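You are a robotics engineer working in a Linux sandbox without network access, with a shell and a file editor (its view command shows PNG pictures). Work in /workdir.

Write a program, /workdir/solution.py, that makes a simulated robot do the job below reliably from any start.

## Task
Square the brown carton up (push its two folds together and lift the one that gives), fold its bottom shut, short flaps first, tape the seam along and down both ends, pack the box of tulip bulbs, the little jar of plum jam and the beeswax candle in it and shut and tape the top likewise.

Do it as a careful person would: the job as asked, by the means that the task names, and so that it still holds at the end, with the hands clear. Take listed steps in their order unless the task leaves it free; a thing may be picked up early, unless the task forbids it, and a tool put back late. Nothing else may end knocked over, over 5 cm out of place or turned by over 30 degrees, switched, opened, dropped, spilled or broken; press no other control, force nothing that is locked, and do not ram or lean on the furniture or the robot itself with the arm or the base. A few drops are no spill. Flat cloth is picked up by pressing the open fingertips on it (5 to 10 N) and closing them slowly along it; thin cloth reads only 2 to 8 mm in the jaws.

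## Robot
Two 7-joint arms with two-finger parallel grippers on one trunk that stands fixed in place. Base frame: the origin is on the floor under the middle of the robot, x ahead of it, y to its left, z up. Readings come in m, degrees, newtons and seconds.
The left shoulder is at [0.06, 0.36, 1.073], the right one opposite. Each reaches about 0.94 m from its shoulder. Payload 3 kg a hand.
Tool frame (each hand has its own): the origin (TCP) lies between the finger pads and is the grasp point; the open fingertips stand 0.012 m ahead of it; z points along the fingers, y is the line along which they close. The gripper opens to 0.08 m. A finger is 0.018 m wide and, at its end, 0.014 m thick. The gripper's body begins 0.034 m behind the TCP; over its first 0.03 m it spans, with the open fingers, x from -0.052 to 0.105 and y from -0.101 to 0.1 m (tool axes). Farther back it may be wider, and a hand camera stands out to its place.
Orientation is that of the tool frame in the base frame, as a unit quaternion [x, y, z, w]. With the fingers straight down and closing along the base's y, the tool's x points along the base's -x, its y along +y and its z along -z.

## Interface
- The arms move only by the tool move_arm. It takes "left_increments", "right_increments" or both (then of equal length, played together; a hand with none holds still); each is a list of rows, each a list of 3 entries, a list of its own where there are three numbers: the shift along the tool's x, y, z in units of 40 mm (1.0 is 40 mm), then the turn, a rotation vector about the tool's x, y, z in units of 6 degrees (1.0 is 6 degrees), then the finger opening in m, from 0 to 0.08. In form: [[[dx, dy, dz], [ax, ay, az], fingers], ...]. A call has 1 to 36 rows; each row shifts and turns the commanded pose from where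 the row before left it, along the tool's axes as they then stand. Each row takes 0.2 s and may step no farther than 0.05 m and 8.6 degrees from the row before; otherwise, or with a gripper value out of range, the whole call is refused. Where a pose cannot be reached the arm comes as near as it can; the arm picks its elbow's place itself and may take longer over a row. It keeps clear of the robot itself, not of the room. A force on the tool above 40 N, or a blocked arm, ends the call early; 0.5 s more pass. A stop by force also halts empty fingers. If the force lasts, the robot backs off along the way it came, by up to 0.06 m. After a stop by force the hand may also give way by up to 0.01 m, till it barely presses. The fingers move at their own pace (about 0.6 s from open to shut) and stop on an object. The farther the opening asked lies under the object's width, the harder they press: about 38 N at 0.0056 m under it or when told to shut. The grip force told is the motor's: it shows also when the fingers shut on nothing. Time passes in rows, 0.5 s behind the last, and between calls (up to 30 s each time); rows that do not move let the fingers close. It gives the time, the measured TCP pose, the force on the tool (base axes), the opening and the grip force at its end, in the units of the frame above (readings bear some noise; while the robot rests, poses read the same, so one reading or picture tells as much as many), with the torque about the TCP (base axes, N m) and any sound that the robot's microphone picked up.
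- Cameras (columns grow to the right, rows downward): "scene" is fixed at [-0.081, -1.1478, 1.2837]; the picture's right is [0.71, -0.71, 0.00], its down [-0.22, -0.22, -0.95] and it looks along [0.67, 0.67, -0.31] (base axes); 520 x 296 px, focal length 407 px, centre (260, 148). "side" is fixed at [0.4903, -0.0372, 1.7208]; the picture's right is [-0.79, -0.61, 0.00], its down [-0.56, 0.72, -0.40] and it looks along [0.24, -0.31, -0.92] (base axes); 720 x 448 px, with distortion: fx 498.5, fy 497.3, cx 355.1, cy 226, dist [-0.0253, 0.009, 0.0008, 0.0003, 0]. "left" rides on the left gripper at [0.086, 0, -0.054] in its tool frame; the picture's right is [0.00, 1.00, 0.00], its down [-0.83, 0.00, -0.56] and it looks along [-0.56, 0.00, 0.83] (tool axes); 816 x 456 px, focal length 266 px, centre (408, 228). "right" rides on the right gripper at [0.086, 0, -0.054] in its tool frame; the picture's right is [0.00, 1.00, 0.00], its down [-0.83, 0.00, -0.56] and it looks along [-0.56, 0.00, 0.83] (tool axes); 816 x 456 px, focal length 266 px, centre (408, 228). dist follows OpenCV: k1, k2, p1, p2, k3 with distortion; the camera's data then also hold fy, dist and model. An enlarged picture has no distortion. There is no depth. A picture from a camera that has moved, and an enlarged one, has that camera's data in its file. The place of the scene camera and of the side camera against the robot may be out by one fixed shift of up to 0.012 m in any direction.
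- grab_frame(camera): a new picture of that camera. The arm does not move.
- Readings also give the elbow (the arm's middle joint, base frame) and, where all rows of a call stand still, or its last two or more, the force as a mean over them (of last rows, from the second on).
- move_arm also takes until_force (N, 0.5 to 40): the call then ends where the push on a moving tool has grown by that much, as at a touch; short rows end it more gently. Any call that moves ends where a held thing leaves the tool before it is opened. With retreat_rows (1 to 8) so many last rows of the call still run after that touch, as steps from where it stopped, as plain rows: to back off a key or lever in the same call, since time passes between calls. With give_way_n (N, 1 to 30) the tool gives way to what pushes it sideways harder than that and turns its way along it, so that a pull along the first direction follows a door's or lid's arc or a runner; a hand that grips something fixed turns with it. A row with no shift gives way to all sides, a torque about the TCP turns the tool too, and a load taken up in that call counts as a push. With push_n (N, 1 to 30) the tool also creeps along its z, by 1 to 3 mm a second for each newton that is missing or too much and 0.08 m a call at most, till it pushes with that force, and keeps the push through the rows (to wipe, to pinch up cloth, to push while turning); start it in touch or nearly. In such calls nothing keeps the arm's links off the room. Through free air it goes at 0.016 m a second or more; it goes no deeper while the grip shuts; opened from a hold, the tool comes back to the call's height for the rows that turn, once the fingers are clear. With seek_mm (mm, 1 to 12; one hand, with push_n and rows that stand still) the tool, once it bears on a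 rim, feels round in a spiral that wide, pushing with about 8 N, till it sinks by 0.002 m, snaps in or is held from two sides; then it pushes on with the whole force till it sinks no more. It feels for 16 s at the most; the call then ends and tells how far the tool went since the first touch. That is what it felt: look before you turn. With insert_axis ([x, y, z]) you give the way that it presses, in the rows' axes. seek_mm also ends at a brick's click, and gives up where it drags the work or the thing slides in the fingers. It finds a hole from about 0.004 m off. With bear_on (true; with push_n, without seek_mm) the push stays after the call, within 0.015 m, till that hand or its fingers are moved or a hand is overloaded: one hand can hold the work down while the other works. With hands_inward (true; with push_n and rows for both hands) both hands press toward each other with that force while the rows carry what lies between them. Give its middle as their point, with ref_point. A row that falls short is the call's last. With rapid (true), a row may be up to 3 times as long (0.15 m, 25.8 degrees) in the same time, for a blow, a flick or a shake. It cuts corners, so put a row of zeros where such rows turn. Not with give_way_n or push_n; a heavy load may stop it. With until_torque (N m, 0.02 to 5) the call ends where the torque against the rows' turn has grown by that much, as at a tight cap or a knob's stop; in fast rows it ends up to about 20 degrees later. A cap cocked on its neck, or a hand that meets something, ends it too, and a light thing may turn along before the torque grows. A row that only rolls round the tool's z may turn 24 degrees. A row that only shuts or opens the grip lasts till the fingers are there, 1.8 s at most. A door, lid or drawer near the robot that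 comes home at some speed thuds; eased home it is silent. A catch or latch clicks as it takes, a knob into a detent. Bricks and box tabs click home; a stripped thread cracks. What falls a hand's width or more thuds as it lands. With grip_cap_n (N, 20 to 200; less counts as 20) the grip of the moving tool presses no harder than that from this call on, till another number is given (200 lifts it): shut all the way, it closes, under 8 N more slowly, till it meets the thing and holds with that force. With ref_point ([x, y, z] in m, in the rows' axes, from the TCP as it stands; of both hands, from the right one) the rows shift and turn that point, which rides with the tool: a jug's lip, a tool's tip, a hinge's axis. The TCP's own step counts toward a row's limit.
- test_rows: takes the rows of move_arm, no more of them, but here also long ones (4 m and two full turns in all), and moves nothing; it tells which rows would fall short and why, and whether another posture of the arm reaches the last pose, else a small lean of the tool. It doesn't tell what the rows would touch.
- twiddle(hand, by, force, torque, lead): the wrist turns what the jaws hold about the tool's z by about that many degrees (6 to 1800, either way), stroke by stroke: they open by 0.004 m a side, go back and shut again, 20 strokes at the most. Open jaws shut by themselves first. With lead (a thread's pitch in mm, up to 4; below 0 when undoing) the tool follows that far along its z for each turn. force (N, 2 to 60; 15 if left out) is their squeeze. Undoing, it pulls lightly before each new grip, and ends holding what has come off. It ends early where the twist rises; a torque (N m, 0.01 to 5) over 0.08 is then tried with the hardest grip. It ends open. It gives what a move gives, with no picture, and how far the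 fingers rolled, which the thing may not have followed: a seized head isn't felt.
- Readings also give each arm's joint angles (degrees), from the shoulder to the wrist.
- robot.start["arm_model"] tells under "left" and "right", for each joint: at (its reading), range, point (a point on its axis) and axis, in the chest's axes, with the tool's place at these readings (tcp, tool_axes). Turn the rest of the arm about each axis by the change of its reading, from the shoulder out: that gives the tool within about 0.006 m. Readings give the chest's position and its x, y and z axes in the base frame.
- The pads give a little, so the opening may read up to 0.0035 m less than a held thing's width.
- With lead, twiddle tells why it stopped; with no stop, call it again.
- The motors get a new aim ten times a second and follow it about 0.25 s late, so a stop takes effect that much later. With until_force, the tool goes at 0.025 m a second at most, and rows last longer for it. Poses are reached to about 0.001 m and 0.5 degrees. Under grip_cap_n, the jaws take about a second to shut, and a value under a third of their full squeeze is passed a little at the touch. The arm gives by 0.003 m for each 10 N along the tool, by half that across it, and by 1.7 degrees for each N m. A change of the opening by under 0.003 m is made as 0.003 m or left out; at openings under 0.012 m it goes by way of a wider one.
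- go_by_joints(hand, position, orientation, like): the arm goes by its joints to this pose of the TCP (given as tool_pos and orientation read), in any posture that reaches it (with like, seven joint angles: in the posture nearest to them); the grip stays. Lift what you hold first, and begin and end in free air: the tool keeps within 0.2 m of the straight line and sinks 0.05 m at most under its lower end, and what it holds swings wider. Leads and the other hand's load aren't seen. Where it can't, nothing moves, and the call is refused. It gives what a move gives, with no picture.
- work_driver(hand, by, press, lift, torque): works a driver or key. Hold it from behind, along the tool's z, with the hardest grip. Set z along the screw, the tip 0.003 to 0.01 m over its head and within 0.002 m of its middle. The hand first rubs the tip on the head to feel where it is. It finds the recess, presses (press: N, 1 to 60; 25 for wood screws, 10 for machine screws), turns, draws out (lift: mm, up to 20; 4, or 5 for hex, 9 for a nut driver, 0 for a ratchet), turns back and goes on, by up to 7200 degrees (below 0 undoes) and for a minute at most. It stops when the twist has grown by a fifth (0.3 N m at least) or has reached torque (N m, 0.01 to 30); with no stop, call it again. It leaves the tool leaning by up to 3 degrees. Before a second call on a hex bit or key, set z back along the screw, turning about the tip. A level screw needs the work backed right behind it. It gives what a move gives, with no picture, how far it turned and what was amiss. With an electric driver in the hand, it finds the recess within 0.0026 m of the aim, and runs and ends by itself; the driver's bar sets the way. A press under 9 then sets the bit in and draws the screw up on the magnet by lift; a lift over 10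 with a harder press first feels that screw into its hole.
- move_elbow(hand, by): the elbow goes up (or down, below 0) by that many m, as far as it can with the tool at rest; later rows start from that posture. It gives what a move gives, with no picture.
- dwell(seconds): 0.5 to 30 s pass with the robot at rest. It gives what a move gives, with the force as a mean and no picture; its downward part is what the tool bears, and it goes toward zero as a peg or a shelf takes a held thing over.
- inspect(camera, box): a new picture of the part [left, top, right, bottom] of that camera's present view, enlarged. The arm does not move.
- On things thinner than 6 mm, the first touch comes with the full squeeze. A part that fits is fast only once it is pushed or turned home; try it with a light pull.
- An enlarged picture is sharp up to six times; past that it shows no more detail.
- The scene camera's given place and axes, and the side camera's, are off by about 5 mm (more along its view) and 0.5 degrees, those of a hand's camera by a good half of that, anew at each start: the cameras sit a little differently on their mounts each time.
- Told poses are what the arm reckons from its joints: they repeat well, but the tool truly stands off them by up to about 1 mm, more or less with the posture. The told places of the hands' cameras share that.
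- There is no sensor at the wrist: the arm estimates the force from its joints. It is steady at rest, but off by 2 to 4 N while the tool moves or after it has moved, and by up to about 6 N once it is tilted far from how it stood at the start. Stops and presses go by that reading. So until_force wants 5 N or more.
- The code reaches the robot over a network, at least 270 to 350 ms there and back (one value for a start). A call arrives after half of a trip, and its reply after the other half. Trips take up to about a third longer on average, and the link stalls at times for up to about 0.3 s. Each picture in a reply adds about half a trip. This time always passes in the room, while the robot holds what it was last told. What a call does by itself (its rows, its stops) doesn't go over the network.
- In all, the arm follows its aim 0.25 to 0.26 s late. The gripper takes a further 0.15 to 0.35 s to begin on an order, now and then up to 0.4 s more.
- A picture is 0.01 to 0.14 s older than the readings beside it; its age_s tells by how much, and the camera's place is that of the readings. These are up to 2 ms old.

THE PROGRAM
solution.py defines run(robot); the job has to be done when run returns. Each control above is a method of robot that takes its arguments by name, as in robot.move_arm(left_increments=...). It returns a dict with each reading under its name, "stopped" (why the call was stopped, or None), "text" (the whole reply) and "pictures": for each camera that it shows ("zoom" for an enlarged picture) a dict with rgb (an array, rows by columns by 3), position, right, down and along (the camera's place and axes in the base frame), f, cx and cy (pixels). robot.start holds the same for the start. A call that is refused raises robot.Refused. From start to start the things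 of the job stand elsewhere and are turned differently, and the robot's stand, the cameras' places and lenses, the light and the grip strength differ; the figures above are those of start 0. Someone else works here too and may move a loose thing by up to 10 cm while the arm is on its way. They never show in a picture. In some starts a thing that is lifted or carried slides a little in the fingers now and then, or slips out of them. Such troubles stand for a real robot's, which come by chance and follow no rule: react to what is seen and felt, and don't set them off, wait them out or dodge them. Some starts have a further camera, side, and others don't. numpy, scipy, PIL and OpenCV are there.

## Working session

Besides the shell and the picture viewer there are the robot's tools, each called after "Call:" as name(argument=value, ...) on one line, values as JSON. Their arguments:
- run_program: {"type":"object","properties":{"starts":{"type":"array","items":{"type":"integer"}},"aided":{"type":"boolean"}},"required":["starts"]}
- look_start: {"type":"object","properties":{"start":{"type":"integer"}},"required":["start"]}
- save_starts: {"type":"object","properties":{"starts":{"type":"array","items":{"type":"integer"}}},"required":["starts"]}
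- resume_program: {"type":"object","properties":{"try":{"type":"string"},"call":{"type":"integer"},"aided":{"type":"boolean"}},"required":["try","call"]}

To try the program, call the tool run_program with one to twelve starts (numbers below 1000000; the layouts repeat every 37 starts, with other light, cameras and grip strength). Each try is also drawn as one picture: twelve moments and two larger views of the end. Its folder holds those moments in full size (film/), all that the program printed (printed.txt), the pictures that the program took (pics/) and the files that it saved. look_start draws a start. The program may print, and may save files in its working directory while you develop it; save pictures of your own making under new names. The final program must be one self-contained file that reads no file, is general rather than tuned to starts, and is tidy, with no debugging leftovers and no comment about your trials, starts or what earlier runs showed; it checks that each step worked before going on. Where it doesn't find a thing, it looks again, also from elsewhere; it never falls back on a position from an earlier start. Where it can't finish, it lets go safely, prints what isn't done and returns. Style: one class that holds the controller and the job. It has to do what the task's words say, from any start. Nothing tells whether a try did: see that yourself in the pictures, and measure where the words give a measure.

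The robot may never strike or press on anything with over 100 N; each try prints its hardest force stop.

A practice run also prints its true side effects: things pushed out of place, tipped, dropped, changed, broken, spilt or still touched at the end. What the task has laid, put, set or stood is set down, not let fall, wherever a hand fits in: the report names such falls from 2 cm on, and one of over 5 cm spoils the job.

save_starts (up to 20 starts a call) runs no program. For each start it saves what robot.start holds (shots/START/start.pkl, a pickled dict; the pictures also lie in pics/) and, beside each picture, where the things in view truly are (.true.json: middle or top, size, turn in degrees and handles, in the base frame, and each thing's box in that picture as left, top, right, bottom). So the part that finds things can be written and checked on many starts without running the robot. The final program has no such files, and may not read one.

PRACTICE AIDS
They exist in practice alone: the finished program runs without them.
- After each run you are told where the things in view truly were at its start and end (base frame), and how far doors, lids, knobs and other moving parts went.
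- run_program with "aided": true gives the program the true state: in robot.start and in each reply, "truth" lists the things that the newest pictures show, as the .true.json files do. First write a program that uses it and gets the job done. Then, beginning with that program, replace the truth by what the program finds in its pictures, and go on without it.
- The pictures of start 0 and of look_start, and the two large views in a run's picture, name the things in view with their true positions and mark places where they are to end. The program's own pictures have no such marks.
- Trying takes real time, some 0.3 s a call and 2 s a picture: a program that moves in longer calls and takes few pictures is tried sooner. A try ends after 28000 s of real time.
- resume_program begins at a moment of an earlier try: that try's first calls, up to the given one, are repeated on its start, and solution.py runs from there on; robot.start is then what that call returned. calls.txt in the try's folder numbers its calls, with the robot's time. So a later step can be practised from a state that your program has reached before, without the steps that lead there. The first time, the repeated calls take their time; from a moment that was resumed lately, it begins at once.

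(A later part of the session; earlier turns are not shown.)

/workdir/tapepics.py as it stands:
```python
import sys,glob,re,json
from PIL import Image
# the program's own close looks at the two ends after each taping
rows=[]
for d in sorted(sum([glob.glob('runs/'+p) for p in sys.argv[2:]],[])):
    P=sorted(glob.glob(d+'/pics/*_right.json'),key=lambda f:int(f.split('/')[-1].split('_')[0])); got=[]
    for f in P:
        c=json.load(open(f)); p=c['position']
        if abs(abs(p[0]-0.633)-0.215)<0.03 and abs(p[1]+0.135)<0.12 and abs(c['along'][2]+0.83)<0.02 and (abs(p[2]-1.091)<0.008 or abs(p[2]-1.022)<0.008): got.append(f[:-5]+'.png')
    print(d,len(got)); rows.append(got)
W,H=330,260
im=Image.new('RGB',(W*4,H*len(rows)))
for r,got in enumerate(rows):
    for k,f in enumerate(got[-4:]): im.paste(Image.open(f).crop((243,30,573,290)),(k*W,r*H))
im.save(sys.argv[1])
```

```bash
cd /workdir && sed -n 1,400p src/d_job.py
```

```text
    # ---------------------------------------------------------------- loose things

    def clearance(self, points, *skipped):
        """How far each point lies from the standing carton and from the loose things that are not skipped."""
        blocks = [(*place, self.shape(name)) for name, place in self.things.items() if name not in skipped]
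        blocks += [(self.middle, self.yaw, (HALF_A, HALF_N, 0, self.rim + 0.05))] if self.rim else []
        return np.min([np.ones(points.shape[:-1])] + [block_distance(points, *block) for block in blocks], axis=0)

    def grasp_pose(self, name, foot, yaw, pitch=0, depth=0.0, gap=OPEN):
        """The hand on a thing, its camera toward `yaw` and raised by `pitch` degrees."""
        if name == GUN:
            return foot + turn(UP, yaw) @ GUN_GRIP, leaning(-heading(yaw), GUN_PITCH, -heading(yaw)), min(gap, 0.06)
        return by_tip(foot + UP * (self.shape(name)[3] - depth), leaning(-heading(yaw), pitch, heading(yaw)), gap)

    def ease(self, name, pose):
        """How hard the pose is for the right hand: strain of the arm and lack of room."""
        room = self.clearance(pose[0] + hand_underside(pose[2]) @ pose[1].T, name).min()
        strain = self.posture("right", shifted(pose, UP * 0.15), [pose], forearm=(0,))[0]
        return strain + 150 * max(0.0, 0.012 - room) + 1000 * max(0.0, -room)

    def best_grasp(self, name, foot, yaw, pitches, depth):
        """How hard the easiest grasp of a thing is, with its twist against the thing and its pitch."""
        twists = [0] if name == GUN else [0, 180] if name == TULIPS or self.rolls[name] else range(0, 360, 30)
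        return min((self.ease(name, self.grasp_pose(name, foot, yaw + twist, pitch, depth)) + 0.5 * (pitch != pitches[0]), twist, pitch)
                   for twist in twists for pitch in pitches)

    def reach_for(self, name, pose):
        """Brings the right hand down to pose(foot, yaw) of a thing, looking on the way. Returns whether it got there."""
        def over(height):
            return shifted(pose(*self.things[name]), UP * height)

        high, low = (0.16, 0.05) if name == GUN else (0.12, 0.04)
        self.travel(right=[over(high), over(0)])
        if self.find_thing(name) < 0.02:
            self.hover(right=over(low))
            if self.still_there(name) and not self.move(right=over(0), step=0.005, until_force=7):
                return True
        self.rise(0.18, ["right"])
        return False

    def pick(self, name, pitches=(0,), depth=0.0):
        """Takes a thing with the right hand, at the first of the pitches if it can, and lifts it."""
        def pose(foot, yaw):
            return shifted(self.grasp_pose(name, foot, yaw + twist, pitch, depth), -heading(yaw) * 0.008 * (name == GUN))

        for _ in range(6):
            _, twist, pitch = self.best_grasp(name, *self.things[name], pitches, depth)
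            if name == GUN and not self.gun_is_ready():
                break
            if self.reach_for(name, pose):
                if name == GUN:         # a finger is slid up to the roll, which then braces the grip
                    self.grip("right", HANDLE + 0.003)
                    self.move(right=shifted(self.aim["right"], heading(self.things[GUN][1]) * 0.014), step=0.003, settle=1)
                self.grip("right", 0.0, grip_cap_n=200 if name == GUN else 20)
                if -0.007 < self.gap("right") - (HANDLE if name == GUN else 2 * self.shape(name)[1]) < 0.003:
                    self.held, self.grasp = name, (name, pitch, depth)
                    self.homes.setdefault(name, self.things[name])
                    self.move(right=shifted(self.aim["right"], UP * 0.085), step=0.02, slack=0.03)
                    return
                self.grip("right", 0.06 if name == GUN else OPEN)
                self.rise(0.18, ["right"])
        raise RuntimeError("could not take hold of the " + name)

    def set_down(self, pose):
        """Lowers what the right hand holds till it stands, and lets it go."""
        self.hover(right=shifted(pose, UP * 0.03), step=0.025)
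        self.move(right=shifted(pose, -UP * 0.003), step=0.004, until_force=6)
        self.held = None
        if self.gap("right") < 0.01:
            raise RuntimeError("the fingers have lost their hold")
        self.grip("right", min(OPEN, self.gap("right") + 0.014))

    def stand_down(self, name, foot, yaw, pitch=0, depth=0.0):
        """Carries the held thing to a place on the table."""
        pose = self.grasp_pose(name, foot, yaw, pitch, depth, 0.0)
        self.travel(right=[shifted(pose, UP * 0.085), pose], pace=0.7)
        self.set_down(pose)
        self.things[name] = foot, yaw
        self.rise(0.18, ["right"])
        self.find_thing(name)

    def free_spot(self, name, pitch, depth):
        """A place for a good outside the work area and off the flat carton's way there, from which it can be packed."""
        half_a, half_n, _, height = self.shape(name)
        ring = [(x * half_a, y * half_n, 0) for x, y in itertools.product((-1, 0, 1), repeat=2)]
        feet = np.array([(x, y, TABLE) for x in np.arange(0.54, 0.80, 0.01) for y in np.arange(-0.69, WORK_EDGE - height, 0.01)])
        options = []
        for yaw in range(0, 360, 45):
            rims = feet[:, None] + ring @ turn(UP, yaw).T
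            room = np.min([self.clearance(rims, name).min(1), WORK_EDGE - height + 0.02 - rims[..., 1].max(1), rims[..., 0].min(1) - 0.52]
                          + [block_distance(rims, self.middle + (FLAT_PLACE - self.middle) * part, self.yaw, (0.17, 0.119, 0, 0.01)).min(1)
                             for part in np.linspace(0, 1, 5) if self.rim is None], axis=0)
            room = np.minimum(room, 0.035) - 0.04 * np.abs(feet[:, 0] - 0.68)
            for index in np.argsort(-room)[:20:4]:
                poses = (self.grasp_pose(name, feet[index], yaw, pitch, depth, 2 * half_n + 0.014),
                         self.grasp_pose(name, feet[index], yaw, *PACKING[name][4:]))
                options.append((sum(self.ease(name, pose) for pose in poses) - 100 * room[index], feet[index], yaw))
        return min(options, key=lambda option: option[0])[1:]

    def put_aside(self, name):
        self.pick(name, (8, 28, -8), 0.02)
        self.stand_down(name, *self.free_spot(*self.grasp), *self.grasp[1:])

    def make_room(self):
        """Stands the goods aside that are where the carton is to be made up."""
        for name in (TULIPS, CANDLE, JAR):
            _, half_n, _, height = self.shape(name)
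            if self.things[name][0][1] + half_n > WORK_EDGE - height:
                self.put_aside(name)

    # ---------------------------------------------------------------- a fallen gun

    def gun_is_ready(self):
        return not self.rolls[GUN] and self.ease(GUN, self.grasp_pose(GUN, *self.things[GUN])) < TOO_HARD

    def make_gun_ready(self):
        for _ in range(6):
            if self.gun_is_ready():
                return
            self.travel(left=self.rest_pose("left"))
            self.recover_gun()
            self.view_carton()

    def recover_gun(self):
        """Lays the gun on its plate again, or drags it into the open where the hand cannot get at it."""
        roll = self.rolls[GUN]
        grasps = [partial(self.on_end, twist) for twist in (0, 180)] if roll == 180 else [
            partial(self.astride_roll, twist, lean) for twist in (0, 180) for lean in (0, -15, 15)]
        hardness, grasp = min(((self.ease(GUN, grasp(*self.things[GUN])), grasp) for grasp in grasps), key=lambda option: option[0])
        if roll == 0 or hardness > TOO_HARD:
            self.drag_gun()
        elif self.reach_for(GUN, grasp):
            (self.flip_gun if roll == 180 else self.tip_gun)(grasp)
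        self.survey()

    def hub(self, foot, yaw):
        return thing_parts(GUN, self.rolls[GUN], np.r_[foot[:2], yaw])[2][0][0]

    def astride_roll(self, twist, lean, foot, yaw):
        return by_tip(self.hub(foot, yaw) + UP * 0.026, leaning(heading(yaw), lean, heading(yaw + twist)), OPEN)

    @staticmethod
    def on_end(twist, foot, yaw):
        return foot + turn(UP, yaw) @ GUN_END, frame(-UP, heading(yaw + twist)), 0.05

    def drag_gun(self):
        """Presses the fingertips on the gun's roll and draws it to the free spot beside the carton."""
        def over_roll(toward, lean, camera, foot, yaw):
            height = (0.0536 if self.rolls[GUN] % 180 else 0.028) + 0.009 * np.sin(np.radians(lean)) + 0.008
            return by_tip(self.hub(foot, yaw) + UP * height, leaning(heading(toward), lean, heading(toward + camera)), 0.015)

        def way(toward, lean, camera):
            foot, yaw = self.things[GUN]
            twist, away = np.clip(wrap(-yaw, 180), -70, 70), TURN_PLACE + (0.03, -0.01, 0) - foot
            reach = min(1.0, 0.1 / np.linalg.norm(away)) if foot[1] < WORK_EDGE - 0.05 else 1.0
            return [over_roll(toward + twist * part, lean * (1 - part), camera, foot + away * part, yaw + twist * part)
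                    for part in np.linspace(0, reach, 7)]

        choice = min(itertools.product((180, 225, 135), (15, 35), (0, 180)), key=lambda choice: sum(self.ease(GUN, pose) for pose in way(*choice)[::3]))
        if self.reach_for(GUN, partial(over_roll, *choice)):
            poses = way(*choice)
            self.move(right=shifted(poses[0], -UP * 0.02), step=0.003, until_force=7)
            sunk = self.aim["right"][0] - poses[0][0] - UP * 0.003
            self.move(right=[shifted(pose, sunk) for pose in poses], step=0.01, spin=4)

    def tip_gun(self, grasp):
        """Carries the gun that stands on its edge to the free spot and leans it over, so that it settles on its plate."""
        def leant(yaw):
            way = heading(yaw + self.rolls[GUN])
            edge, tilt = TURN_PLACE + heading(-90) * 0.015 - way * 0.06, turn(np.cross(UP, way), 36)
            position, rotation, _ = grasp(edge - way * 0.025, yaw)
            return edge + tilt @ (position - edge), tilt @ rotation, 0.0

        yaw = min((0, 180), key=lambda yaw: self.ease(GUN, leant(yaw)))
        self.grip("right", 0.0, grip_cap_n=40)
        self.move(right=shifted(self.aim["right"], UP * 0.1), step=0.02, slack=0.05)
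        self.travel(right=[shifted(leant(yaw), UP * 0.11), leant(yaw)], pace=0.6)
        self.set_down(leant(yaw))
        position, rotation, _ = self.aim["right"]
        self.move(right=(position - rotation[:, 2] * 0.05, rotation, OPEN), step=0.005)

    def flip_gun(self, grasp):
        """Lifts the gun that lies face down by its handle's end till it hangs, and lays it down the other way round."""
        def laying(angle):
            tilt = np.radians(angle)
            point = TURN_PLACE + GUN_END * (1, -1, 1.2) + GUN_LENGTH * np.array([1.15 * (1 - np.sin(tilt)), 0, np.cos(tilt)])
            return point, leaning(heading(180), np.interp(angle, [50, 85], [30, 0]), -heading(grasp.args[0])), 0.0

        self.grip("right", 0.0, grip_cap_n=20)
        self.move(right=shifted(self.aim["right"], UP * (GUN_LENGTH + 0.04)), step=0.015, slack=0.05)
        if self.gap("right") > 0.01:
            self.travel(right=[shifted(laying(10), UP * 0.04), laying(90)], pace=0.5)
            self.move(right=[laying(angle) for angle in spaced(10, 90)], step=0.012, spin=4)
        self.grip("right", 0.05)

    # ---------------------------------------------------------------- squaring up

    @property
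    def a(self):
        return heading(self.yaw)

    @property
    def n(self):
        return heading(self.yaw + 90)

    def approach(self, ways):
        """Travels over the carton and looks, till it is where the hands expect it. ways() gives their poses."""
        for _ in range(4):
            left, right = ways()
            self.travel(left, right)
            if self.find_carton(list(by_hand(left, right))) < 0.02:
                return
        raise RuntimeError("the carton is not where it was seen")

    def lay_flat(self):
        """Slides the flat carton to its place under the fingertips: with one hand till both reach it."""
        def hands(part, height):
            away, twist = FLAT_PLACE - self.middle, np.clip(wrap(FLAT_YAW - self.yaw), -50, 50)
            tip = self.middle + away * part + UP * (0.0095 + height)
            if not both:
                return None, by_tip(tip, leaning(heading(180), 8, heading(180)), OPEN)
            reach = 0.12 / max(1.0, 1.2 * abs(heading(-90 - twist / 2) @ self.n))
            out = heading(90 + twist * (part - 0.5))
            return [by_tip(tip + out * reach * side, frame(-UP, out * side), 0.03) for side in (1, -1)]

        for _ in range(6):
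            distance = np.linalg.norm(FLAT_PLACE - self.middle)
            if distance < 0.02 and abs(wrap(FLAT_YAW - self.yaw)) < 4:
                return
            both = distance < 0.05
            self.approach(lambda: together(hands(0, 0.14), hands(1, 0)))
            self.hover(*hands(0, 0.01))
            self.move(*hands(0, -0.005), step=0.004, settle=1)
            self.move(*together(*[hands(part, -0.005) for part in np.linspace(0, 1, 6)[1:]]), step=0.01, spin=3, settle=1)
            self.move(*together(hands(1, 0.03), hands(1, 0.12)), slack=0.05)
            self.rise(0.24, ["right"])
            self.middle, self.yaw = FLAT_PLACE, self.yaw + both * np.clip(wrap(FLAT_YAW - self.yaw), -50, 50)
            self.find_carton(["right"])
        raise RuntimeError("the flat carton would not slide to its place")

    def push_folds(self, extra):
        """Pushes the two folds together and lifts the one that gives; the left hand stays at its fold."""
        def finger(fold, out, lean, height):
            tilt = np.radians(lean)
            return by_tip(fold + out * 0.009 * np.cos(tilt) + UP * (0.009 * abs(np.sin(tilt)) + height), leaning(out, lean, out), 0.0)

        def hands(angle, squeeze, height=0.0):
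            a, swing = self.a, np.radians(angle)
            near = self.middle - a * (LONG_WALL + SHORT_WALL) / 2
            far = near + a * LONG_WALL + SHORT_WALL * (a * np.cos(swing) + UP * np.sin(swing))
            return (finger(near + a * squeeze, -a, np.interp(angle, [35, 75], [4, 30]), height + 0.0007),
                    finger(far - a * squeeze, a, np.interp(angle, [20, 45], [8, -8]), height - np.interp(angle, [25, 55], [0, 0.004])))

        start = self.wall if self.wall > 8 else 2
        self.approach(lambda: together(hands(start, -0.018, 0.12), hands(85, 0)))
        self.hover(*hands(start, -0.018, 0.012))
        self.move(*together(hands(start, -0.018), hands(start, 0.006)), step=0.004, settle=1)
        if start < 15:
            self.move(*together(*[hands(angle, squeeze + extra) for angle, squeeze in ((6, 0.009), (10, 0.012), (15, 0.012))]),
                      step=0.003, settle=1)
        self.move(*together(*[hands(angle, np.interp(angle, [20, 30, 45, 75, 85], [0.010, 0.005, 0.0025, 0.0025, 0]))
                              for angle in spaced(max(start, 20), 85, 5)]), step=0.01, spin=3, settle=1)
        self.move(right=[hands(angle, 0.002 - 0.0005 * (85 - angle))[1] for angle in spaced(80, 40)], step=0.015)
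        self.wall = max(start, 34)

    def corner_pose(self, angle, press):
        """The right fingertips astride the raised fold of the opened carton; they open with it."""
        a, gap, swing = self.a, np.interp(angle, [30, 70], [0.013, 0.024]), np.radians(angle)
        rotation = leaning(a, 90 - np.interp(angle, [60, 90, 120, 170], [35, 48, 62, 85]), -self.n)
        fold = self.middle + a * (LONG_WALL - SHORT_WALL) / 2 + UP * 0.0035 + SHORT_WALL * (a * np.cos(swing) + UP * np.sin(swing))
        inward = -a * np.cos(swing / 2) - UP * np.sin(swing / 2)
        depth = gap / 2 / np.tan(swing / 2) - 0.0035 / np.sin(swing / 2)
        return by_tip(fold + inward * (depth + press), rotation, gap)

    def bend_square(self):
        """Bends the walls well past square, so that they spring back to square."""
        self.rise(0.2, ["right"])
        self.travel(right=[shifted(self.corner_pose(60, -0.10), UP * 0.04)] + [self.corner_pose(x, 0) for x in (45, 90, 135)])
        self.find_carton(["right"], bent=True)
        if self.wall < 22:
            raise RuntimeError("the flat carton did not open")
        self.move(right=(*self.corner_pose(self.wall, -0.02)[:2], 0.026), step=0.025)
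        self.move(right=(*self.corner_pose(self.wall, 0.0)[:2], 0.026), step=0.008)
        self.grip("right", self.corner_pose(self.wall, 0.0)[2])
        self.move(right=self.corner_pose(self.wall, 0.008), step=0.004)
        self.move(right=[self.corner_pose(angle, 0.008) for angle in spaced(self.wall + 3, 75, 5)], step=0.01, spin=3)
        angles, backing = spaced(78, 108, 5), self.aim["left"]
        self.move([shifted(backing, -self.a * 0.0013 * (angle - 76)) for angle in angles],
                  [shifted(self.corner_pose(angle, 0.006), -UP * 0.002) for angle in angles], step=0.01, spin=3)
        self.move(left=[shifted(self.aim["left"], UP * up - self.a * back) for up, back in ((0.01, 0.03), (0.25, 0.04))], slack=0.05)
        angle = 125
        self.move(right=[self.corner_pose(x, 0.006) for x in spaced(110, angle, 5)], step=0.01, spin=3, settle=2)
        while angle < 140 and np.linalg.norm(self.force("right")) < 15:
            angle += 4
            self.move(right=self.corner_pose(angle, 0.006), step=0.005, settle=2)
        self.move(right=[self.corner_pose(x, 0.003 - 0.0006 * max(0, 110 - x)) for x in spaced(angle, 70)], step=0.015, spin=3)
        self.move(right=shifted(self.corner_pose(75, -0.11), UP * 0.05))
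        self.wall = 87
        self.find_carton(HANDS, bent=True)

    def square_up(self):
        for extra in (0.0, 0.003, 0.005):
            if self.wall < 15:
                self.lay_flat()
            self.push_folds(extra)
            self.bend_square()
            if abs(self.wall - 90) < 15:
                return
        raise RuntimeError("the carton does not stay square")

    # ---------------------------------------------------------------- moving the carton

    @staticmethod
    def clamp_pose(point, inward, toward, tilt, gap):
        """Fingertips flat on a wall at `point`, the fingers tilted `toward` a direction along it."""
        tilt = np.radians(tilt)
        rotation = frame(inward * np.cos(tilt) + toward * np.sin(tilt), -toward)
        return by_tip(point - inward * 0.009 * abs(np.sin(tilt)), rotation, gap)

    def carry(self, clamp, lift, squeeze, count=19):
        """Takes the carton between both hands along clamp(side, part, squeeze), part from 0 to 1."""
        def hands(part, press, height=0.0):
            return [shifted(clamp(side, part, press), UP * height) for side in (-1, 1)]

        parts = np.linspace(0, 1, count)
        self.travel(*together(hands(0, -0.05, 0.14), *[hands(part, 0, lift(part)) for part in parts[::3]]))
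        self.hover(*together(hands(0, -0.04), hands(0, -0.012)))
        self.move(*hands(0, squeeze), step=0.004, settle=2)
        self.check_clamp()
        self.move(*hands(0, squeeze, lift(0)), step=0.01)
        self.move(*together(*[hands(part, squeeze, lift(part)) for part in parts[1:]]), step=0.02, spin=5, settle=1)
        self.check_clamp()
        self.move(*hands(1, squeeze, -0.001), step=0.004, settle=1)
        self.move(*hands(1, -0.03), step=0.01)
        self.move(*hands(1, -0.06, 0.2), slack=0.05)

    def clamping(self):
        between = unit(self.pose("left")[0] - self.pose("right")[0])
        return (self.force("left") - self.force("right")) @ between / 2 > 3

    def check_clamp(self):
        if not self.clamping():
            raise RuntimeError("the carton is not between the hands")

    def stand_bottom_up(self):
        """Tips the squared tube onto its top flaps."""
        def clamp(side, part, squeeze):
            swing = np.radians(self.wall)
            start = self.middle + self.a * SHORT_WALL / 2 * (np.cos(swing) - 1) + UP * (0.003 + SHORT_WALL / 2 * np.sin(swing))
            a = heading(self.yaw + (STAND_YAW - self.yaw) * part)
            tipped = turn(a, -90 * part)
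            point = start + (WORK_PLACE + UP * 0.118 - start) * part + tipped @ (UP + a / np.tan(swing)) * 0.02
            return self.clamp_pose(point + side * a * (HALF_A + CARD / 2 - squeeze), -side * a, tipped @ turn(a, 40) @ -UP, 10, 0.035)

        if self.rim is None:
            self.carry(clamp, lambda part: np.interp(part, [0, 1 / 3, 2 / 3, 1], [0.03, 0.06, 0.05, 0.02]), 0.004)
            self.stands(STAND_YAW, RIM_BOTTOM_UP)

    def turn_over(self):
        """Turns the carton end over end onto its taped bottom."""
        def clamp(side, part, squeeze):
            start, n = self.middle + UP * 0.108, heading(self.yaw + (TAPE_YAW - self.yaw) * part + 90)
            point = start + (WORK_PLACE + UP * 0.063 - start) * part - side * n * (HALF_N + CARD / 2 - squeeze)
            return self.clamp_pose(point, side * n, turn(n, 180 * part) @ UP, np.interp(part, [0, 1 / 3, 2 / 3, 1], [-14, -6, 6, 14]), 0.05)

        if self.rim == RIM_BOTTOM_UP:
            self.carry(clamp, lambda part: np.interp(part, np.arange(7) / 6, [0.022, 0.075, 0.087, 0.085, 0.082, 0.07, 0.022]), 0.005)
            self.stands(TAPE_YAW, RIM_UPRIGHT)

    def stands(self, yaw, rim):
        """Looks at the carton that was just set down with its upper flaps standing."""
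        self.middle, self.yaw, self.rim, self.wall = WORK_PLACE, yaw, rim, 90
        self.flaps = dict.fromkeys(FLAPS, 0.0)
        self.view_carton()

    def view_carton(self, bent=True):
        """Looks at the standing carton with both hands, from the two sides that they reach best."""
        out = self.n if self.yaw > -50 else -self.a
        self.rise(self.rim + 0.11)
        self.travel(*[(self.middle + out * 0.13 * side + UP * (self.rim + 0.17), frame(-UP, out * side), OPEN) for side in (1, -1)])
        self.find_carton(HANDS, bent)

    def check_flaps(self, flaps, least, most=135):
        """Looks whether these flaps have stayed between these angles."""
        self.view_carton()
        if not all(least < self.flaps[flap] < most for flap in flaps):
            raise RuntimeError("a flap did not stay where it was bent")

    def in_place(self, leeway=1):
        return np.linalg.norm(WORK_PLACE - self.middle) < 0.011 * leeway and abs(TAPE_YAW - self.yaw) < 3.5 * leeway

    def put_straight(self):
        """Lifts the carton back to the taping place where the work has pushed it away."""
        def clamp(side, part, squeeze):
            n = heading(self.yaw + (TAPE_YAW - self.yaw) * part + 90)
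            point = self.middle + (WORK_PLACE - self.middle) * part + UP * (self.rim - 0.035)
            return self.clamp_pose(point - side * n * (HALF_N + CARD / 2 - squeeze), side * n, -UP, 14, 0.05)

        for _ in range(2):
```

```bash
cd /workdir && sed -n 400,790p src/d_job.py
```

```text
        for _ in range(2):
            if not self.in_place():
                self.carry(clamp, lambda part: 0.012, 0.005, 4)
                self.middle, self.yaw = WORK_PLACE, TAPE_YAW
                self.view_carton()

    def swing_round(self):
        """Slides the open carton to the taping place by a standing long flap."""
        def pinch(part, gap, height=0.0):
            a, n = axes(self.yaw + (TAPE_YAW - self.yaw) * part)
            return self.middle + (WORK_PLACE - self.middle) * part - n * HALF_N + UP * (self.rim + 0.051 + height), frame(-UP, -a), gap

        for _ in range(3):
            if self.in_place(2):
                return
            self.travel(left=self.rest_pose("left"))
            self.approach(lambda: (None, [pinch(0, 0.04, 0.09), pinch(1, 0.04)]))
            self.move(right=[pinch(0, 0.04, 0.05), pinch(0, 0.04)], step=0.02)
            self.grip("right", 0.0, grip_cap_n=20)
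            self.move(right=[pinch(part, 0.0, 0.001) for part in np.linspace(0, 1, 7)[1:]], step=0.015, spin=5)
            self.grip("right", 0.04)
            self.middle, self.yaw = WORK_PLACE, TAPE_YAW
            self.view_carton()
        raise RuntimeError("the carton would not slide to the taping place")

    # ---------------------------------------------------------------- flaps

    def flap_frame(self, flap, angle):
        """The middle of the flap's hinge, the direction to its free edge and its outer face's normal."""
        out, fold = heading(self.yaw + flap), np.radians(angle)
        reach, height = (HALF_N, self.rim) if flap % 180 else (HALF_A, self.rim - SHORT_DROP)
        return self.middle + out * reach + UP * height, UP * np.cos(fold) - out * np.sin(fold), out * np.cos(fold) + UP * np.sin(fold)

    def on_flap(self, flap, angle, side, rotation, radius, clear=0.0):
        """Where a fingertip touches the flap's outer (side 1) or inner (side -1) face."""
        hinge, along, face = self.flap_frame(flap, angle)
        x, y, z = rotation.T
        face, point = face * side, hinge + along * radius
        if z @ face > 0:                # the flap's edge bears on the finger's flank
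            face, point = unit(face - z * (z @ face)), hinge + along * FLAP + z * (FLAP - radius)
        return point + face * (CARD / 2 + clear + 0.009 * abs(face @ x) + 0.007 * abs(face @ y))

    def both_fingers(self, flap, angle, side, lean, clear=0.0, radius=0.056, gap=0.04, roll=0):
        """Both fingertips side by side on a flap, the camera outward; `roll` leans the wrist along the hinge."""
        out = heading(self.yaw + flap)
        rotation = turn(out, roll) @ leaning(out, lean, out)
        return by_tip(self.on_flap(flap, angle, side, rotation, radius, clear), rotation, gap)

    def sweep(self, flaps, pose, last):
        """Moves two opposite flaps at once, so that the pushes cancel. pose(flap, angle, clear)."""
        def hands(angle, clear=0.0, height=0.0):
            return [shifted(pose(flap, angle, clear), UP * height) for flap in flaps]

        first = (min if last > 0 else max)(self.flaps[flap] for flap in flaps)
        angles, back = spaced(first, last), spaced(last, 0.45 * last)
        self.rise(self.rim + 0.13)
        self.approach(lambda: together(hands(first, 0.013, 0.09), *[hands(angle) for angle in angles[::3]]))
        self.move(*together(hands(first, 0.013, 0.05), hands(first, 0.013)), step=0.025)
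        self.move(*together(*map(hands, angles)), step=0.012, settle=2)
        self.move(*together(*map(hands, back), hands(back[-1], 0.01, 0.03)), step=0.015)
        self.flaps.update(dict.fromkeys(flaps, 0.5 * last))

    def fold_bottom_shorts(self):
        """Folds the short flaps in deep, the hands passing between the standing long flaps."""
        def pose(flap, angle, clear):
            out = heading(self.yaw + flap)
            rotation = leaning(out, 15, -self.n)
            tip = self.on_flap(flap, angle, 1, rotation, np.interp(angle, [45, 90, 135], [0.05, 0.042, 0.045]), clear)
            return by_tip(tip + rotation[:, 1] * np.sign(rotation[:, 1] @ out) * (OPEN / 2 + 0.007), rotation, OPEN)

        self.sweep((180, 0), pose, 135)
        self.check_flaps((0, 180), 40)

    def spread_top(self):
        """Bends the top flaps outward, so that a hand can reach down into the carton."""
        self.sweep((90, 270), lambda flap, angle, clear: self.both_fingers(flap, angle, -1, 20, clear), -115)
        self.sweep((180, 0), lambda flap, angle, clear: self.both_fingers(
            flap, angle, -1, 12 if flap else 3, clear, gap=0.0, roll=np.interp(angle, [-100, -40], [10, 18])), -110)
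        self.check_flaps(FLAPS, -135, -35)

    def fold_top_shorts(self):
        def pose(flap, angle, clear):
            lean = np.interp(angle, [-60, 60], [10, 28] if flap else [-5, 18])
            return self.both_fingers(flap, angle, 1, lean, clear, np.interp(angle, [0, 45, 90], [0.057, 0.055, 0.04]), 0.0, 15)

        self.sweep((180, 0), pose, 106)
        self.check_flaps((0, 180), 20)

    def hold_shorts(self):
        """The left hand catches the near short flap with one finger, follows it in and so gets the other over the far one."""
        def pose(along, height, roll):
            rotation = turn(self.n, -roll) @ leaning(self.n, 5, self.n)
            near_finger = self.middle - self.a * along + self.n * 0.047 + UP * (self.rim - SHORT_DROP + CARD / 2 + height)
            return by_tip(near_finger + rotation[:, 1] * np.sign(rotation[:, 1] @ self.a) * (OPEN / 2 + 0.007), rotation, OPEN)

        def on_edge(angle, height=0.0):
            return pose(HALF_A + 0.002 - FLAP * np.sin(np.radians(angle)), FLAP * np.cos(np.radians(angle)) + height, 15)

        self.approach(lambda: ([on_edge(40, 0.07), pose(0.047, 0, 0)], self.folding(270, min(self.flaps[270], 10), 0.03, 0.06)))
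        start = min(self.flaps[180], 60)
        self.move(left=on_edge(start, 0.012), step=0.02)
        self.move(left=[on_edge(angle) for angle in spaced(start, start + 20, 5)] + [pose(0.047, -0.003, 0)], step=0.006, spin=3, settle=2)

    def folding(self, flap, angle, clear=0.0, height=0.0):
        """Both fingertips on a long flap that is being folded in."""
        out = heading(self.yaw + flap)
        if self.flaps[flap] < -15:
            pose = self.both_fingers(flap, angle, 1, np.interp(angle, [-50, 30], [10, 28]), clear,
                                     np.interp(angle, [0, 45, 90], [0.057, 0.055, 0.037]), 0.02)
        else:                           # pressed on its edge, a standing flap folds without tipping the carton
            hinge, along, face = self.flap_frame(flap, angle)
            rotation = leaning(out, 28, out)
            tip = hinge + along * np.interp(angle, [0, 45, 60, 90], [0.069, 0.067, 0.06, 0.037])
            pose = by_tip(tip + face * np.interp(angle, [45, 90], [0.0015, 0.004]) - rotation[:, 2] * clear, rotation, 0.02)
        return shifted(pose, -self.a * 0.025 * (out @ self.n) + UP * (height - np.interp(angle, [80, 90], [0, 0.005])))

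    def fold_longs(self):
        """Creases the long flaps down; the left hand holds the short flaps till the first long one lies on them."""
        def fold(hand, flap):
            start = min(self.flaps[flap], 10)
            self.travel(**{hand: [self.folding(flap, start, 0.03, 0.06), self.folding(flap, 90)]})
            self.move(**{hand: self.folding(flap, start, 0.016)}, step=0.02)
            self.move(**{hand: [self.folding(flap, angle) for angle in spaced(start, 90)]}, step=0.007, settle=2)
            self.check_shut(hand)

        self.hold_shorts()
        fold("right", 270)
        self.move(left=[shifted(self.aim["left"], UP * up + self.n * out) for up, out in ((0.11, 0), (0.13, 0.06))], step=0.025)
        fold("left", 90)
        self.move(*[[shifted(self.aim[hand], UP * up + self.n * out * side) for up, out in ((0.03, 0.005), (0.06, 0.02), (0.11, 0.05))]
                    for hand, side in zip(HANDS, (1, -1))], step=0.015)
        self.flaps = {0: 88.0, 180: 88.0, 90: 40.0, 270: 40.0}
        self.check_flaps((90, 270), 15)

    def hold_longs(self):
        """The left hand presses both long flaps shut at their near end, a finger on each."""
        def across(angle, height=0.0):
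            hinge, along, face = self.flap_frame(90, angle)
            touch = hinge + along * 0.052 + face * CARD / 2 - self.middle
            tip = self.middle - self.a * 0.065 + UP * (touch[2] + 0.002 + height)
            return by_tip(tip, leaning(-self.a, 12, -self.a), min(OPEN, 2 * np.linalg.norm(touch[:2])))

        self.approach(lambda: ([across(30, 0.09), across(90)], self.rest_pose("right")))
        self.hover(left=across(30, 0.025))
        self.move(left=[across(angle) for angle in spaced(30, 90)] + [across(90, -0.006)], step=0.005, settle=2)
        self.check_shut("left")

    def check_shut(self, hand):
        """The hand must bear on a flap that lies level."""
        position, rotation = self.pose(hand)
        height = (position + rotation[:, 2] * TIP)[2] - 0.009 * abs(rotation[2, 0]) - TABLE - self.rim
        if self.force(hand)[2] < 4 or not -0.003 < height < 0.008:
            raise RuntimeError("a long flap did not fold flat")

    # ---------------------------------------------------------------- tape

    def gun_pose(self, along, height, lean):
        """The roller's axle at `along` on the seam and `height` over the top; the handle leans on by `lean`."""
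        rotation = frame(self.n, UP * np.cos(np.radians(lean)) - self.a * np.sin(np.radians(lean)))
        return self.middle - self.a * along + UP * (self.rim + CARD + height) - rotation @ ROLLER, turn(rotation[:, 1], -GUN_PITCH) @ rotation, 0.0

    def roll(self, *points, **options):
        self.move(right=[self.gun_pose(*point) for point in points], **options)
        if abs(self.gap("right") - HANDLE) > 0.004:
            raise RuntimeError("the tape gun is not fast in the fingers")

    def press_roller(self, start, way, lean, force):
        """Feels from `start` (along, height) in the direction `way` till the roller presses with that force."""
        def load():
            return np.r_[self.force("right"), np.divide(self.state["right_torque"], 0.13)]

        point, push = np.array(start), UP * way[1] - self.a * way[0]
        self.hover(right=self.gun_pose(*point, lean), step=0.01, spin=5)
        self.roll((*point, lean), settle=6)
        lever = self.middle - self.a * point[0] + UP * (self.rim + point[1]) - self.aim["right"][0]
        per_newton = np.r_[push, np.cross(lever, push) / 0.13]
        free, gap, felt = load(), self.gap("right"), -3.0
        for _ in range(10):
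            point += np.multiply(way, 0.0005 * (force + 1.5 - felt))
            self.roll((*point, lean), step=0.003, settle=5)
            felt = max(0.0, (free - load()) @ per_newton / (per_newton @ per_newton))
            if felt > force or self.gap("right") > gap + (0.0005 if felt > 4 else 0.0009):
                return point
        raise RuntimeError("the roller did not meet the carton")

    def steepest(self, side, leans):
        """The first of these leans at which the arm reaches along that end. Steep, the grip bears the most."""
        for lean in leans:
            way = [(0.1, 0.02), (0.128, 0.02), (0.128, -TAIL), (0.11, -TAIL), (0.11, 0.01)]
            if self.in_reach("right", [self.gun_pose(side * along, height, lean + side * 2) for along, height in way]):
                return lean
        raise RuntimeError("the carton's ends are out of the tape gun's reach")

    def start_tape(self, clear):
        """Lays the tape up the far end and on to the flaps. Returns the height at which the roller presses on them."""
        lean = self.steepest(-1, range(-42, -20, 2))
        self.roll((-clear, 0.03, lean), step=0.02, spin=5)
        along = self.press_roller((-clear, -TAIL), (1, 0), lean, 5.5)[0]
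        self.roll((along, -0.008, lean), (along - 0.002, 0.006, lean), (along + 0.004, 0.017, lean), step=0.004)
        height = self.press_roller((-0.096, 0.018), (0, -1), 5, 5.5)[1]
        self.roll((-0.05, height, 0), step=0.005, settle=1)
        return height

    def end_tape(self, clear, height):
        """Lays the tape to the end of the seam and down the near end, and cuts it there."""
        self.roll((0.0, height, 10), (0.05, height, 20), (0.095, height, 30), step=0.008, settle=1)
        lean = self.steepest(1, range(76, 55, -3))
        self.roll((0.102, height, 35), (0.112, height - 0.001, 45), (clear - 0.002, 0.002, lean - 10), (clear, -0.008, lean), step=0.003, spin=5)
        along = self.press_roller((clear, -0.018), (-1, 0), lean, 5.5)[0]
        for press in (0.0007, 0.0017, 0.0027):
            self.roll((along - press, -TAIL, lean), step=0.004, settle=2)
            if self.heard("rip"):       # tape comes off the roll only while it sticks
                break
            self.roll((along - press - 0.001, -0.018, lean), step=0.008)
        self.roll((along + 0.001, -TAIL, 55), (along + 0.002, -TAIL, CUTTING_LEAN), step=0.015, spin=4, settle=2)
        lean = CUTTING_LEAN
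        while not self.heard("snap") and lean > CUTTING_LEAN - 9:
            lean -= 3
            self.roll((along + 0.002, -TAIL, lean), settle=2)
        self.roll((0.16, -TAIL, lean), step=0.008)
        self.roll((0.165, 0.05, CUTTING_LEAN), step=0.02)

    def lay_tape(self):
        """One strip over the seam and both ends, while the left hand holds the flaps and so the carton."""
        def beside_seam(height):
            return by_tip(self.middle + self.n * 0.058 + UP * (self.rim + CARD + 0.005 + height), leaning(self.n, 32, self.n), OPEN)

        clear = HALF_A + CARD / 2 + ROLLER_RADIUS + 0.008
        self.hold_longs()
        self.pick(GUN)
        way = self.gun_way(0)[1:] + [self.gun_pose(-0.14, 0.04, -25)]
        self.travel(right=way + [self.gun_pose(0, 0, 10), self.gun_pose(0.11, -TAIL, 60)], pace=0.6)
        self.hover(right=way[1:], step=0.025, spin=6)
        height = self.start_tape(clear)
        lifted = shifted(self.aim["left"], UP * 0.07 - self.a * 0.02)
        self.move(left=lifted, step=0.015)
        self.move(left=shifted(lifted, self.n * 0.15))
        self.travel(left=[shifted(beside_seam(0.06), self.n * 0.07), beside_seam(0)])
        self.move(left=beside_seam(0.01), step=0.02)
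        self.move(left=beside_seam(-0.007), step=0.004, settle=1)
        self.end_tape(clear, height)
        self.flaps = dict.fromkeys(FLAPS, 90.0)
        self.leave_carton()

    def gun_way(self, lean):
        """The gun's way from its home to beside the carton, low over the table: level at first, then turning nose down."""
        level = [shifted(self.grasp_pose(GUN, *place, gap=0.0), UP * 0.085) for place in (self.homes[GUN], (TURN_PLACE, 0))]
        return level + [shifted(self.gun_pose(-0.12, 0.04, lean), -self.n * 0.19)]

    def leave_carton(self):
        """Takes the left hand off the carton, carries the gun home and eases the right arm."""
        self.move(left=[shifted(self.aim["left"], UP * up + self.n * out) for up, out in ((0.05, 0.02), (0.12, 0.2))], slack=0.05)
        self.hover(right=self.gun_way(CUTTING_LEAN)[::-1], step=0.025, spin=6, slack=0.03)
        self.stand_down(GUN, *self.homes[GUN])
        self.state = self.robot.move_elbow(hand="right", by=0.3)
        joints = self.posture("right", self.aim["right"])[1]
        if np.abs(joints - self.joints("right")).max() > np.radians(30):
            self.by_joints("right", self.aim["right"], joints)

    def taped(self):
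        """Looks whether there is tape along the seam and down both ends."""
        self.flaps = dict.fromkeys(FLAPS, 90.0)
        self.view_carton(bent=False)
        self.travel(left=self.rest_pose("left"))
        for side in (1, -1):
            self.travel(right=(self.middle + self.a * 0.14 * side + UP * (self.rim + 0.1), frame(-UP, self.a * side), OPEN))
            self.views.append(self.look("right"))
        return min(self.tape_shares(self.views)) > 0.5

    def tape(self):
        if min(self.flaps[90], self.flaps[270]) < 60 or not self.taped():
            self.make_gun_ready()
            self.put_straight()
            self.lay_tape()
            if not self.taped():
                raise RuntimeError("the tape does not cover the seam and both ends")

    def return_gun(self):
        """Sees to it that the gun lies where it was first taken from."""
        (foot, yaw), (home, home_yaw) = self.things[GUN], self.homes[GUN]
        if np.linalg.norm(foot - home) > 0.025 or abs(wrap(yaw - home_yaw)) > 15 or self.rolls[GUN]:
            self.make_gun_ready()
            self.pick(GUN)
            self.stand_down(GUN, home, home_yaw)

    # ---------------------------------------------------------------- packing

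    def pack(self, name):
        along, across, bearing, roll, pitch, depth = PACKING[name]

        def inside(height):
            half_n = self.shape(name)[1]
            inward = np.sign(along) * max(0.0, half_n - SHAPES[name][1])
            foot = self.middle + self.a * (along - inward) + self.n * across + UP * (FLOOR + half_n * abs(np.sin(np.radians(roll))))
            position, rotation, _ = self.grasp_pose(name, np.zeros(3), self.yaw + bearing, pitch, depth)
            tilt = turn(heading(self.yaw + bearing), roll)
            return foot + tilt @ position + UP * height, tilt @ rotation, 0.0

        if name in self.packed:
            return
        self.travel(left=(self.middle + self.n * 0.26 + UP * 0.24, leaning(self.n, 10, self.n), OPEN))
        if self.best_grasp(name, *self.things[name], [pitch], depth)[0] > 1.8:
            self.put_aside(name)
        self.pick(name, [pitch], depth)
        self.rise(0.21, ["right"])
        self.travel(right=[inside(0.16), inside(0)], pace=0.6)
        self.find_carton(HANDS)
        self.hover(right=inside(0.15))
        self.set_down(inside(0))
        self.move(right=shifted(self.aim["right"], UP * 0.05), step=0.01)
        self.stow(name)
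        self.view_carton()

    def stow(self, name):
        self.packed.add(name)
        del self.things[name]

    # ---------------------------------------------------------------- the job

    def steps(self):
        """The job in its order, each step with what it is called."""
        return [("find the things", self.survey),
                ("clear the work area", self.make_room),
                ("square the carton up", self.square_up),
                ("stand it bottom up", self.stand_bottom_up),
                ("fold the short bottom flaps", self.fold_bottom_shorts),
                ("slide it to the taping place", self.swing_round),
                ("fold the long bottom flaps", self.fold_longs),
                ("tape the bottom", self.tape),
                ("put the tape gun aside", self.return_gun),
                ("turn the carton over", self.turn_over),
                ("spread the top flaps", self.spread_top),
                *[("pack the " + name, lambda name=name: self.pack(name)) for name in PACKING],
                ("fold the short top flaps", self.fold_top_shorts),
                ("fold the long top flaps", self.fold_longs),
                ("tape the top", self.tape),
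                ("put the tape gun back", self.return_gun)]

    def let_go(self):
        """Sets down whatever is held and takes the hands away; the left one holds the carton till last."""
        self.take_stock(HANDS)
        self.grip("right", self.aim["right"][2], settle=4)
        if self.gap("right") < 0.01:
            self.held = None
        if self.held is None:
            if self.clamping() and abs(self.aim["right"][1][2, 2]) < 0.5:
                self.move(*[shifted(self.aim[hand], -UP * 0.1) for hand in HANDS], step=0.005, slack=0.1, until_force=5)
            self.move(*[(position - rotation[:, 2] * 0.025, rotation, max(gap, 0.04))
                        for position, rotation, gap in map(self.aim.get, HANDS)], step=0.01, slack=0.1)
        if self.held == GUN and self.aim["right"][1][2, 2] > -0.5:
            self.move(right=shifted(self.aim["right"], UP * 0.12), step=0.015, slack=0.1)
            self.leave_carton()
        self.rise(0.3)
        if self.held:
            self.travel(left=self.rest_pose("left"))
            self.stand_down(self.held, *self.things[self.held], *self.grasp[1:])

    def attempt(self, name, step):
        """Does a step. After trouble it lets go, looks at everything anew and tries again."""
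        for again in range(6):
            try:
                if again:
                    self.let_go()
                    if self.rim:
                        self.view_carton()
                    self.survey()
                step()
                return True
            except (RuntimeError, self.robot.Refused) as trouble:
                print(f"Trying to {name}: {trouble}")
        return False

    def work(self):
        steps = self.steps()
        while steps and self.attempt(*steps[0]):
            steps.pop(0)
        try:
            if steps:
                print("Not done: " + ", ".join(name for name, _ in steps))
                self.let_go()
            self.travel(*map(self.rest_pose, HANDS))
        except (RuntimeError, self.robot.Refused) as trouble:
            print(f"Taking the hands away: {trouble}")
```

```bash
cd /workdir && cat tmp/press.py; cat vis/t_tail.py; ls runs | tail -30; python3 tapepics.py tmp/v.png '094*' && python3 -c "
from PIL import Image; print(Image.open('tmp/v.png').size)"
```

```text
import glob,re,sys,numpy as np
def val(l):
    F=np.array(re.search(r'\|R p\([^)]*\) F\(([^)]*)\)',l).group(1).split(),float); T=np.array(re.search(r' T\(([^)]*)\)',l).group(1).split(),float)
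    return F,T,float(re.search(r'\|R .*? g([\d.]+)',l).group(1)),(re.search(r'heard: ([a-z, ]*?) (HELD|/)',l) or ['',''])[1].replace(', ','').replace('rip','r').replace('snap','S')
a=np.array([np.cos(np.radians(-16)),np.sin(np.radians(-16)),0])
for d in sorted(sum([glob.glob('runs/'+p) for p in sys.argv[1:]],[])):
    L=[l for l in open(d+'/log.txt') if l.startswith('#') and ' T(' in l]; o=d[5:]
    for i,l in enumerate(L):
        if 'end_tape>press_roller' in l:
            j=i+1
            while 'press_roller>roll' in L[j]: j+=1
            f=val(L[i+1]); s=lambda k:(lambda v:'%.0f/%.1f%s'%(-(v[0]-f[0])@a,(v[1]-f[1])[2]/0.05,v[3]))(val(L[k]))
            o+=' | G%s %s > %s > %s g%+.1f'%(re.search(r' G(\d+)',l).group(1),s(j-1),s(j),val(L[j+1])[3],val(L[j+1])[2]-f[2])
    print(o)
from off import *
import sys
for pat in sys.argv[1:]:
  for run,G in dataset(pat).items():
    o=run
    for g in G:
      for e in g:
        if e['who'][-1]!='taped' or e['cam']!='right': continue
        b=Off(); b.use([e]); b.mount['right']=np.array(e['mount']); v=b.look('right'); out=b.a*np.sign((v.eye-b.middle)@b.a)
        d=np.arange(0,0.09,0.001); n=np.arange(-0.05,0.0501,0.001)
        P=b.middle+out*(S.HALF_A+0.0015)+S.UP*(b.rim+0.002)-d[:,None,None]*S.UP+n[None,:,None]*b.n
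        T=S.sample(v.tints,S.project(v,P))[...,1]; T=T-np.median(T[:,np.abs(n)>0.04],axis=1)[:,None]; on=T>0.5*np.median(T[12:25,np.abs(n)<0.01])
        mid=n[on[12:25].mean(0)>.5].mean(); L=[d[10:][~on[10:,np.abs(n-mid-s*0.012)<0.005].any(1)] for s in(-1,1)]
        o+=' | %s%s off%+.0f L%s'%('B' if b.rim>.12 else 'T','far' if out[0]>0 else 'near',mid*1000,'/'.join('%.0f'%(1000*l[0]) if len(l) else '>90' for l in L))
    print(o)
089_start32
090_start27
091_start33
091_start34
091_start35
091_start36
091_start46
091_start47
091_start48
091_start57
091_start58
091_start59
092_start57
093_start57
094_start100
094_start101
094_start102
094_start103
094_start104
094_start105
094_start106
094_start107
094_start108
094_start109
094_start110
094_start111
096_start102
097_start102
098_start102
099_start104
runs/094_start100 4
runs/094_start101 4
runs/094_start102 2
runs/094_start103 4
runs/094_start104 4
runs/094_start105 4
runs/094_start106 4
runs/094_start107 4
runs/094_start108 4
runs/094_start109 4
runs/094_start110 4
runs/094_start111 4
(1320, 3120)
```

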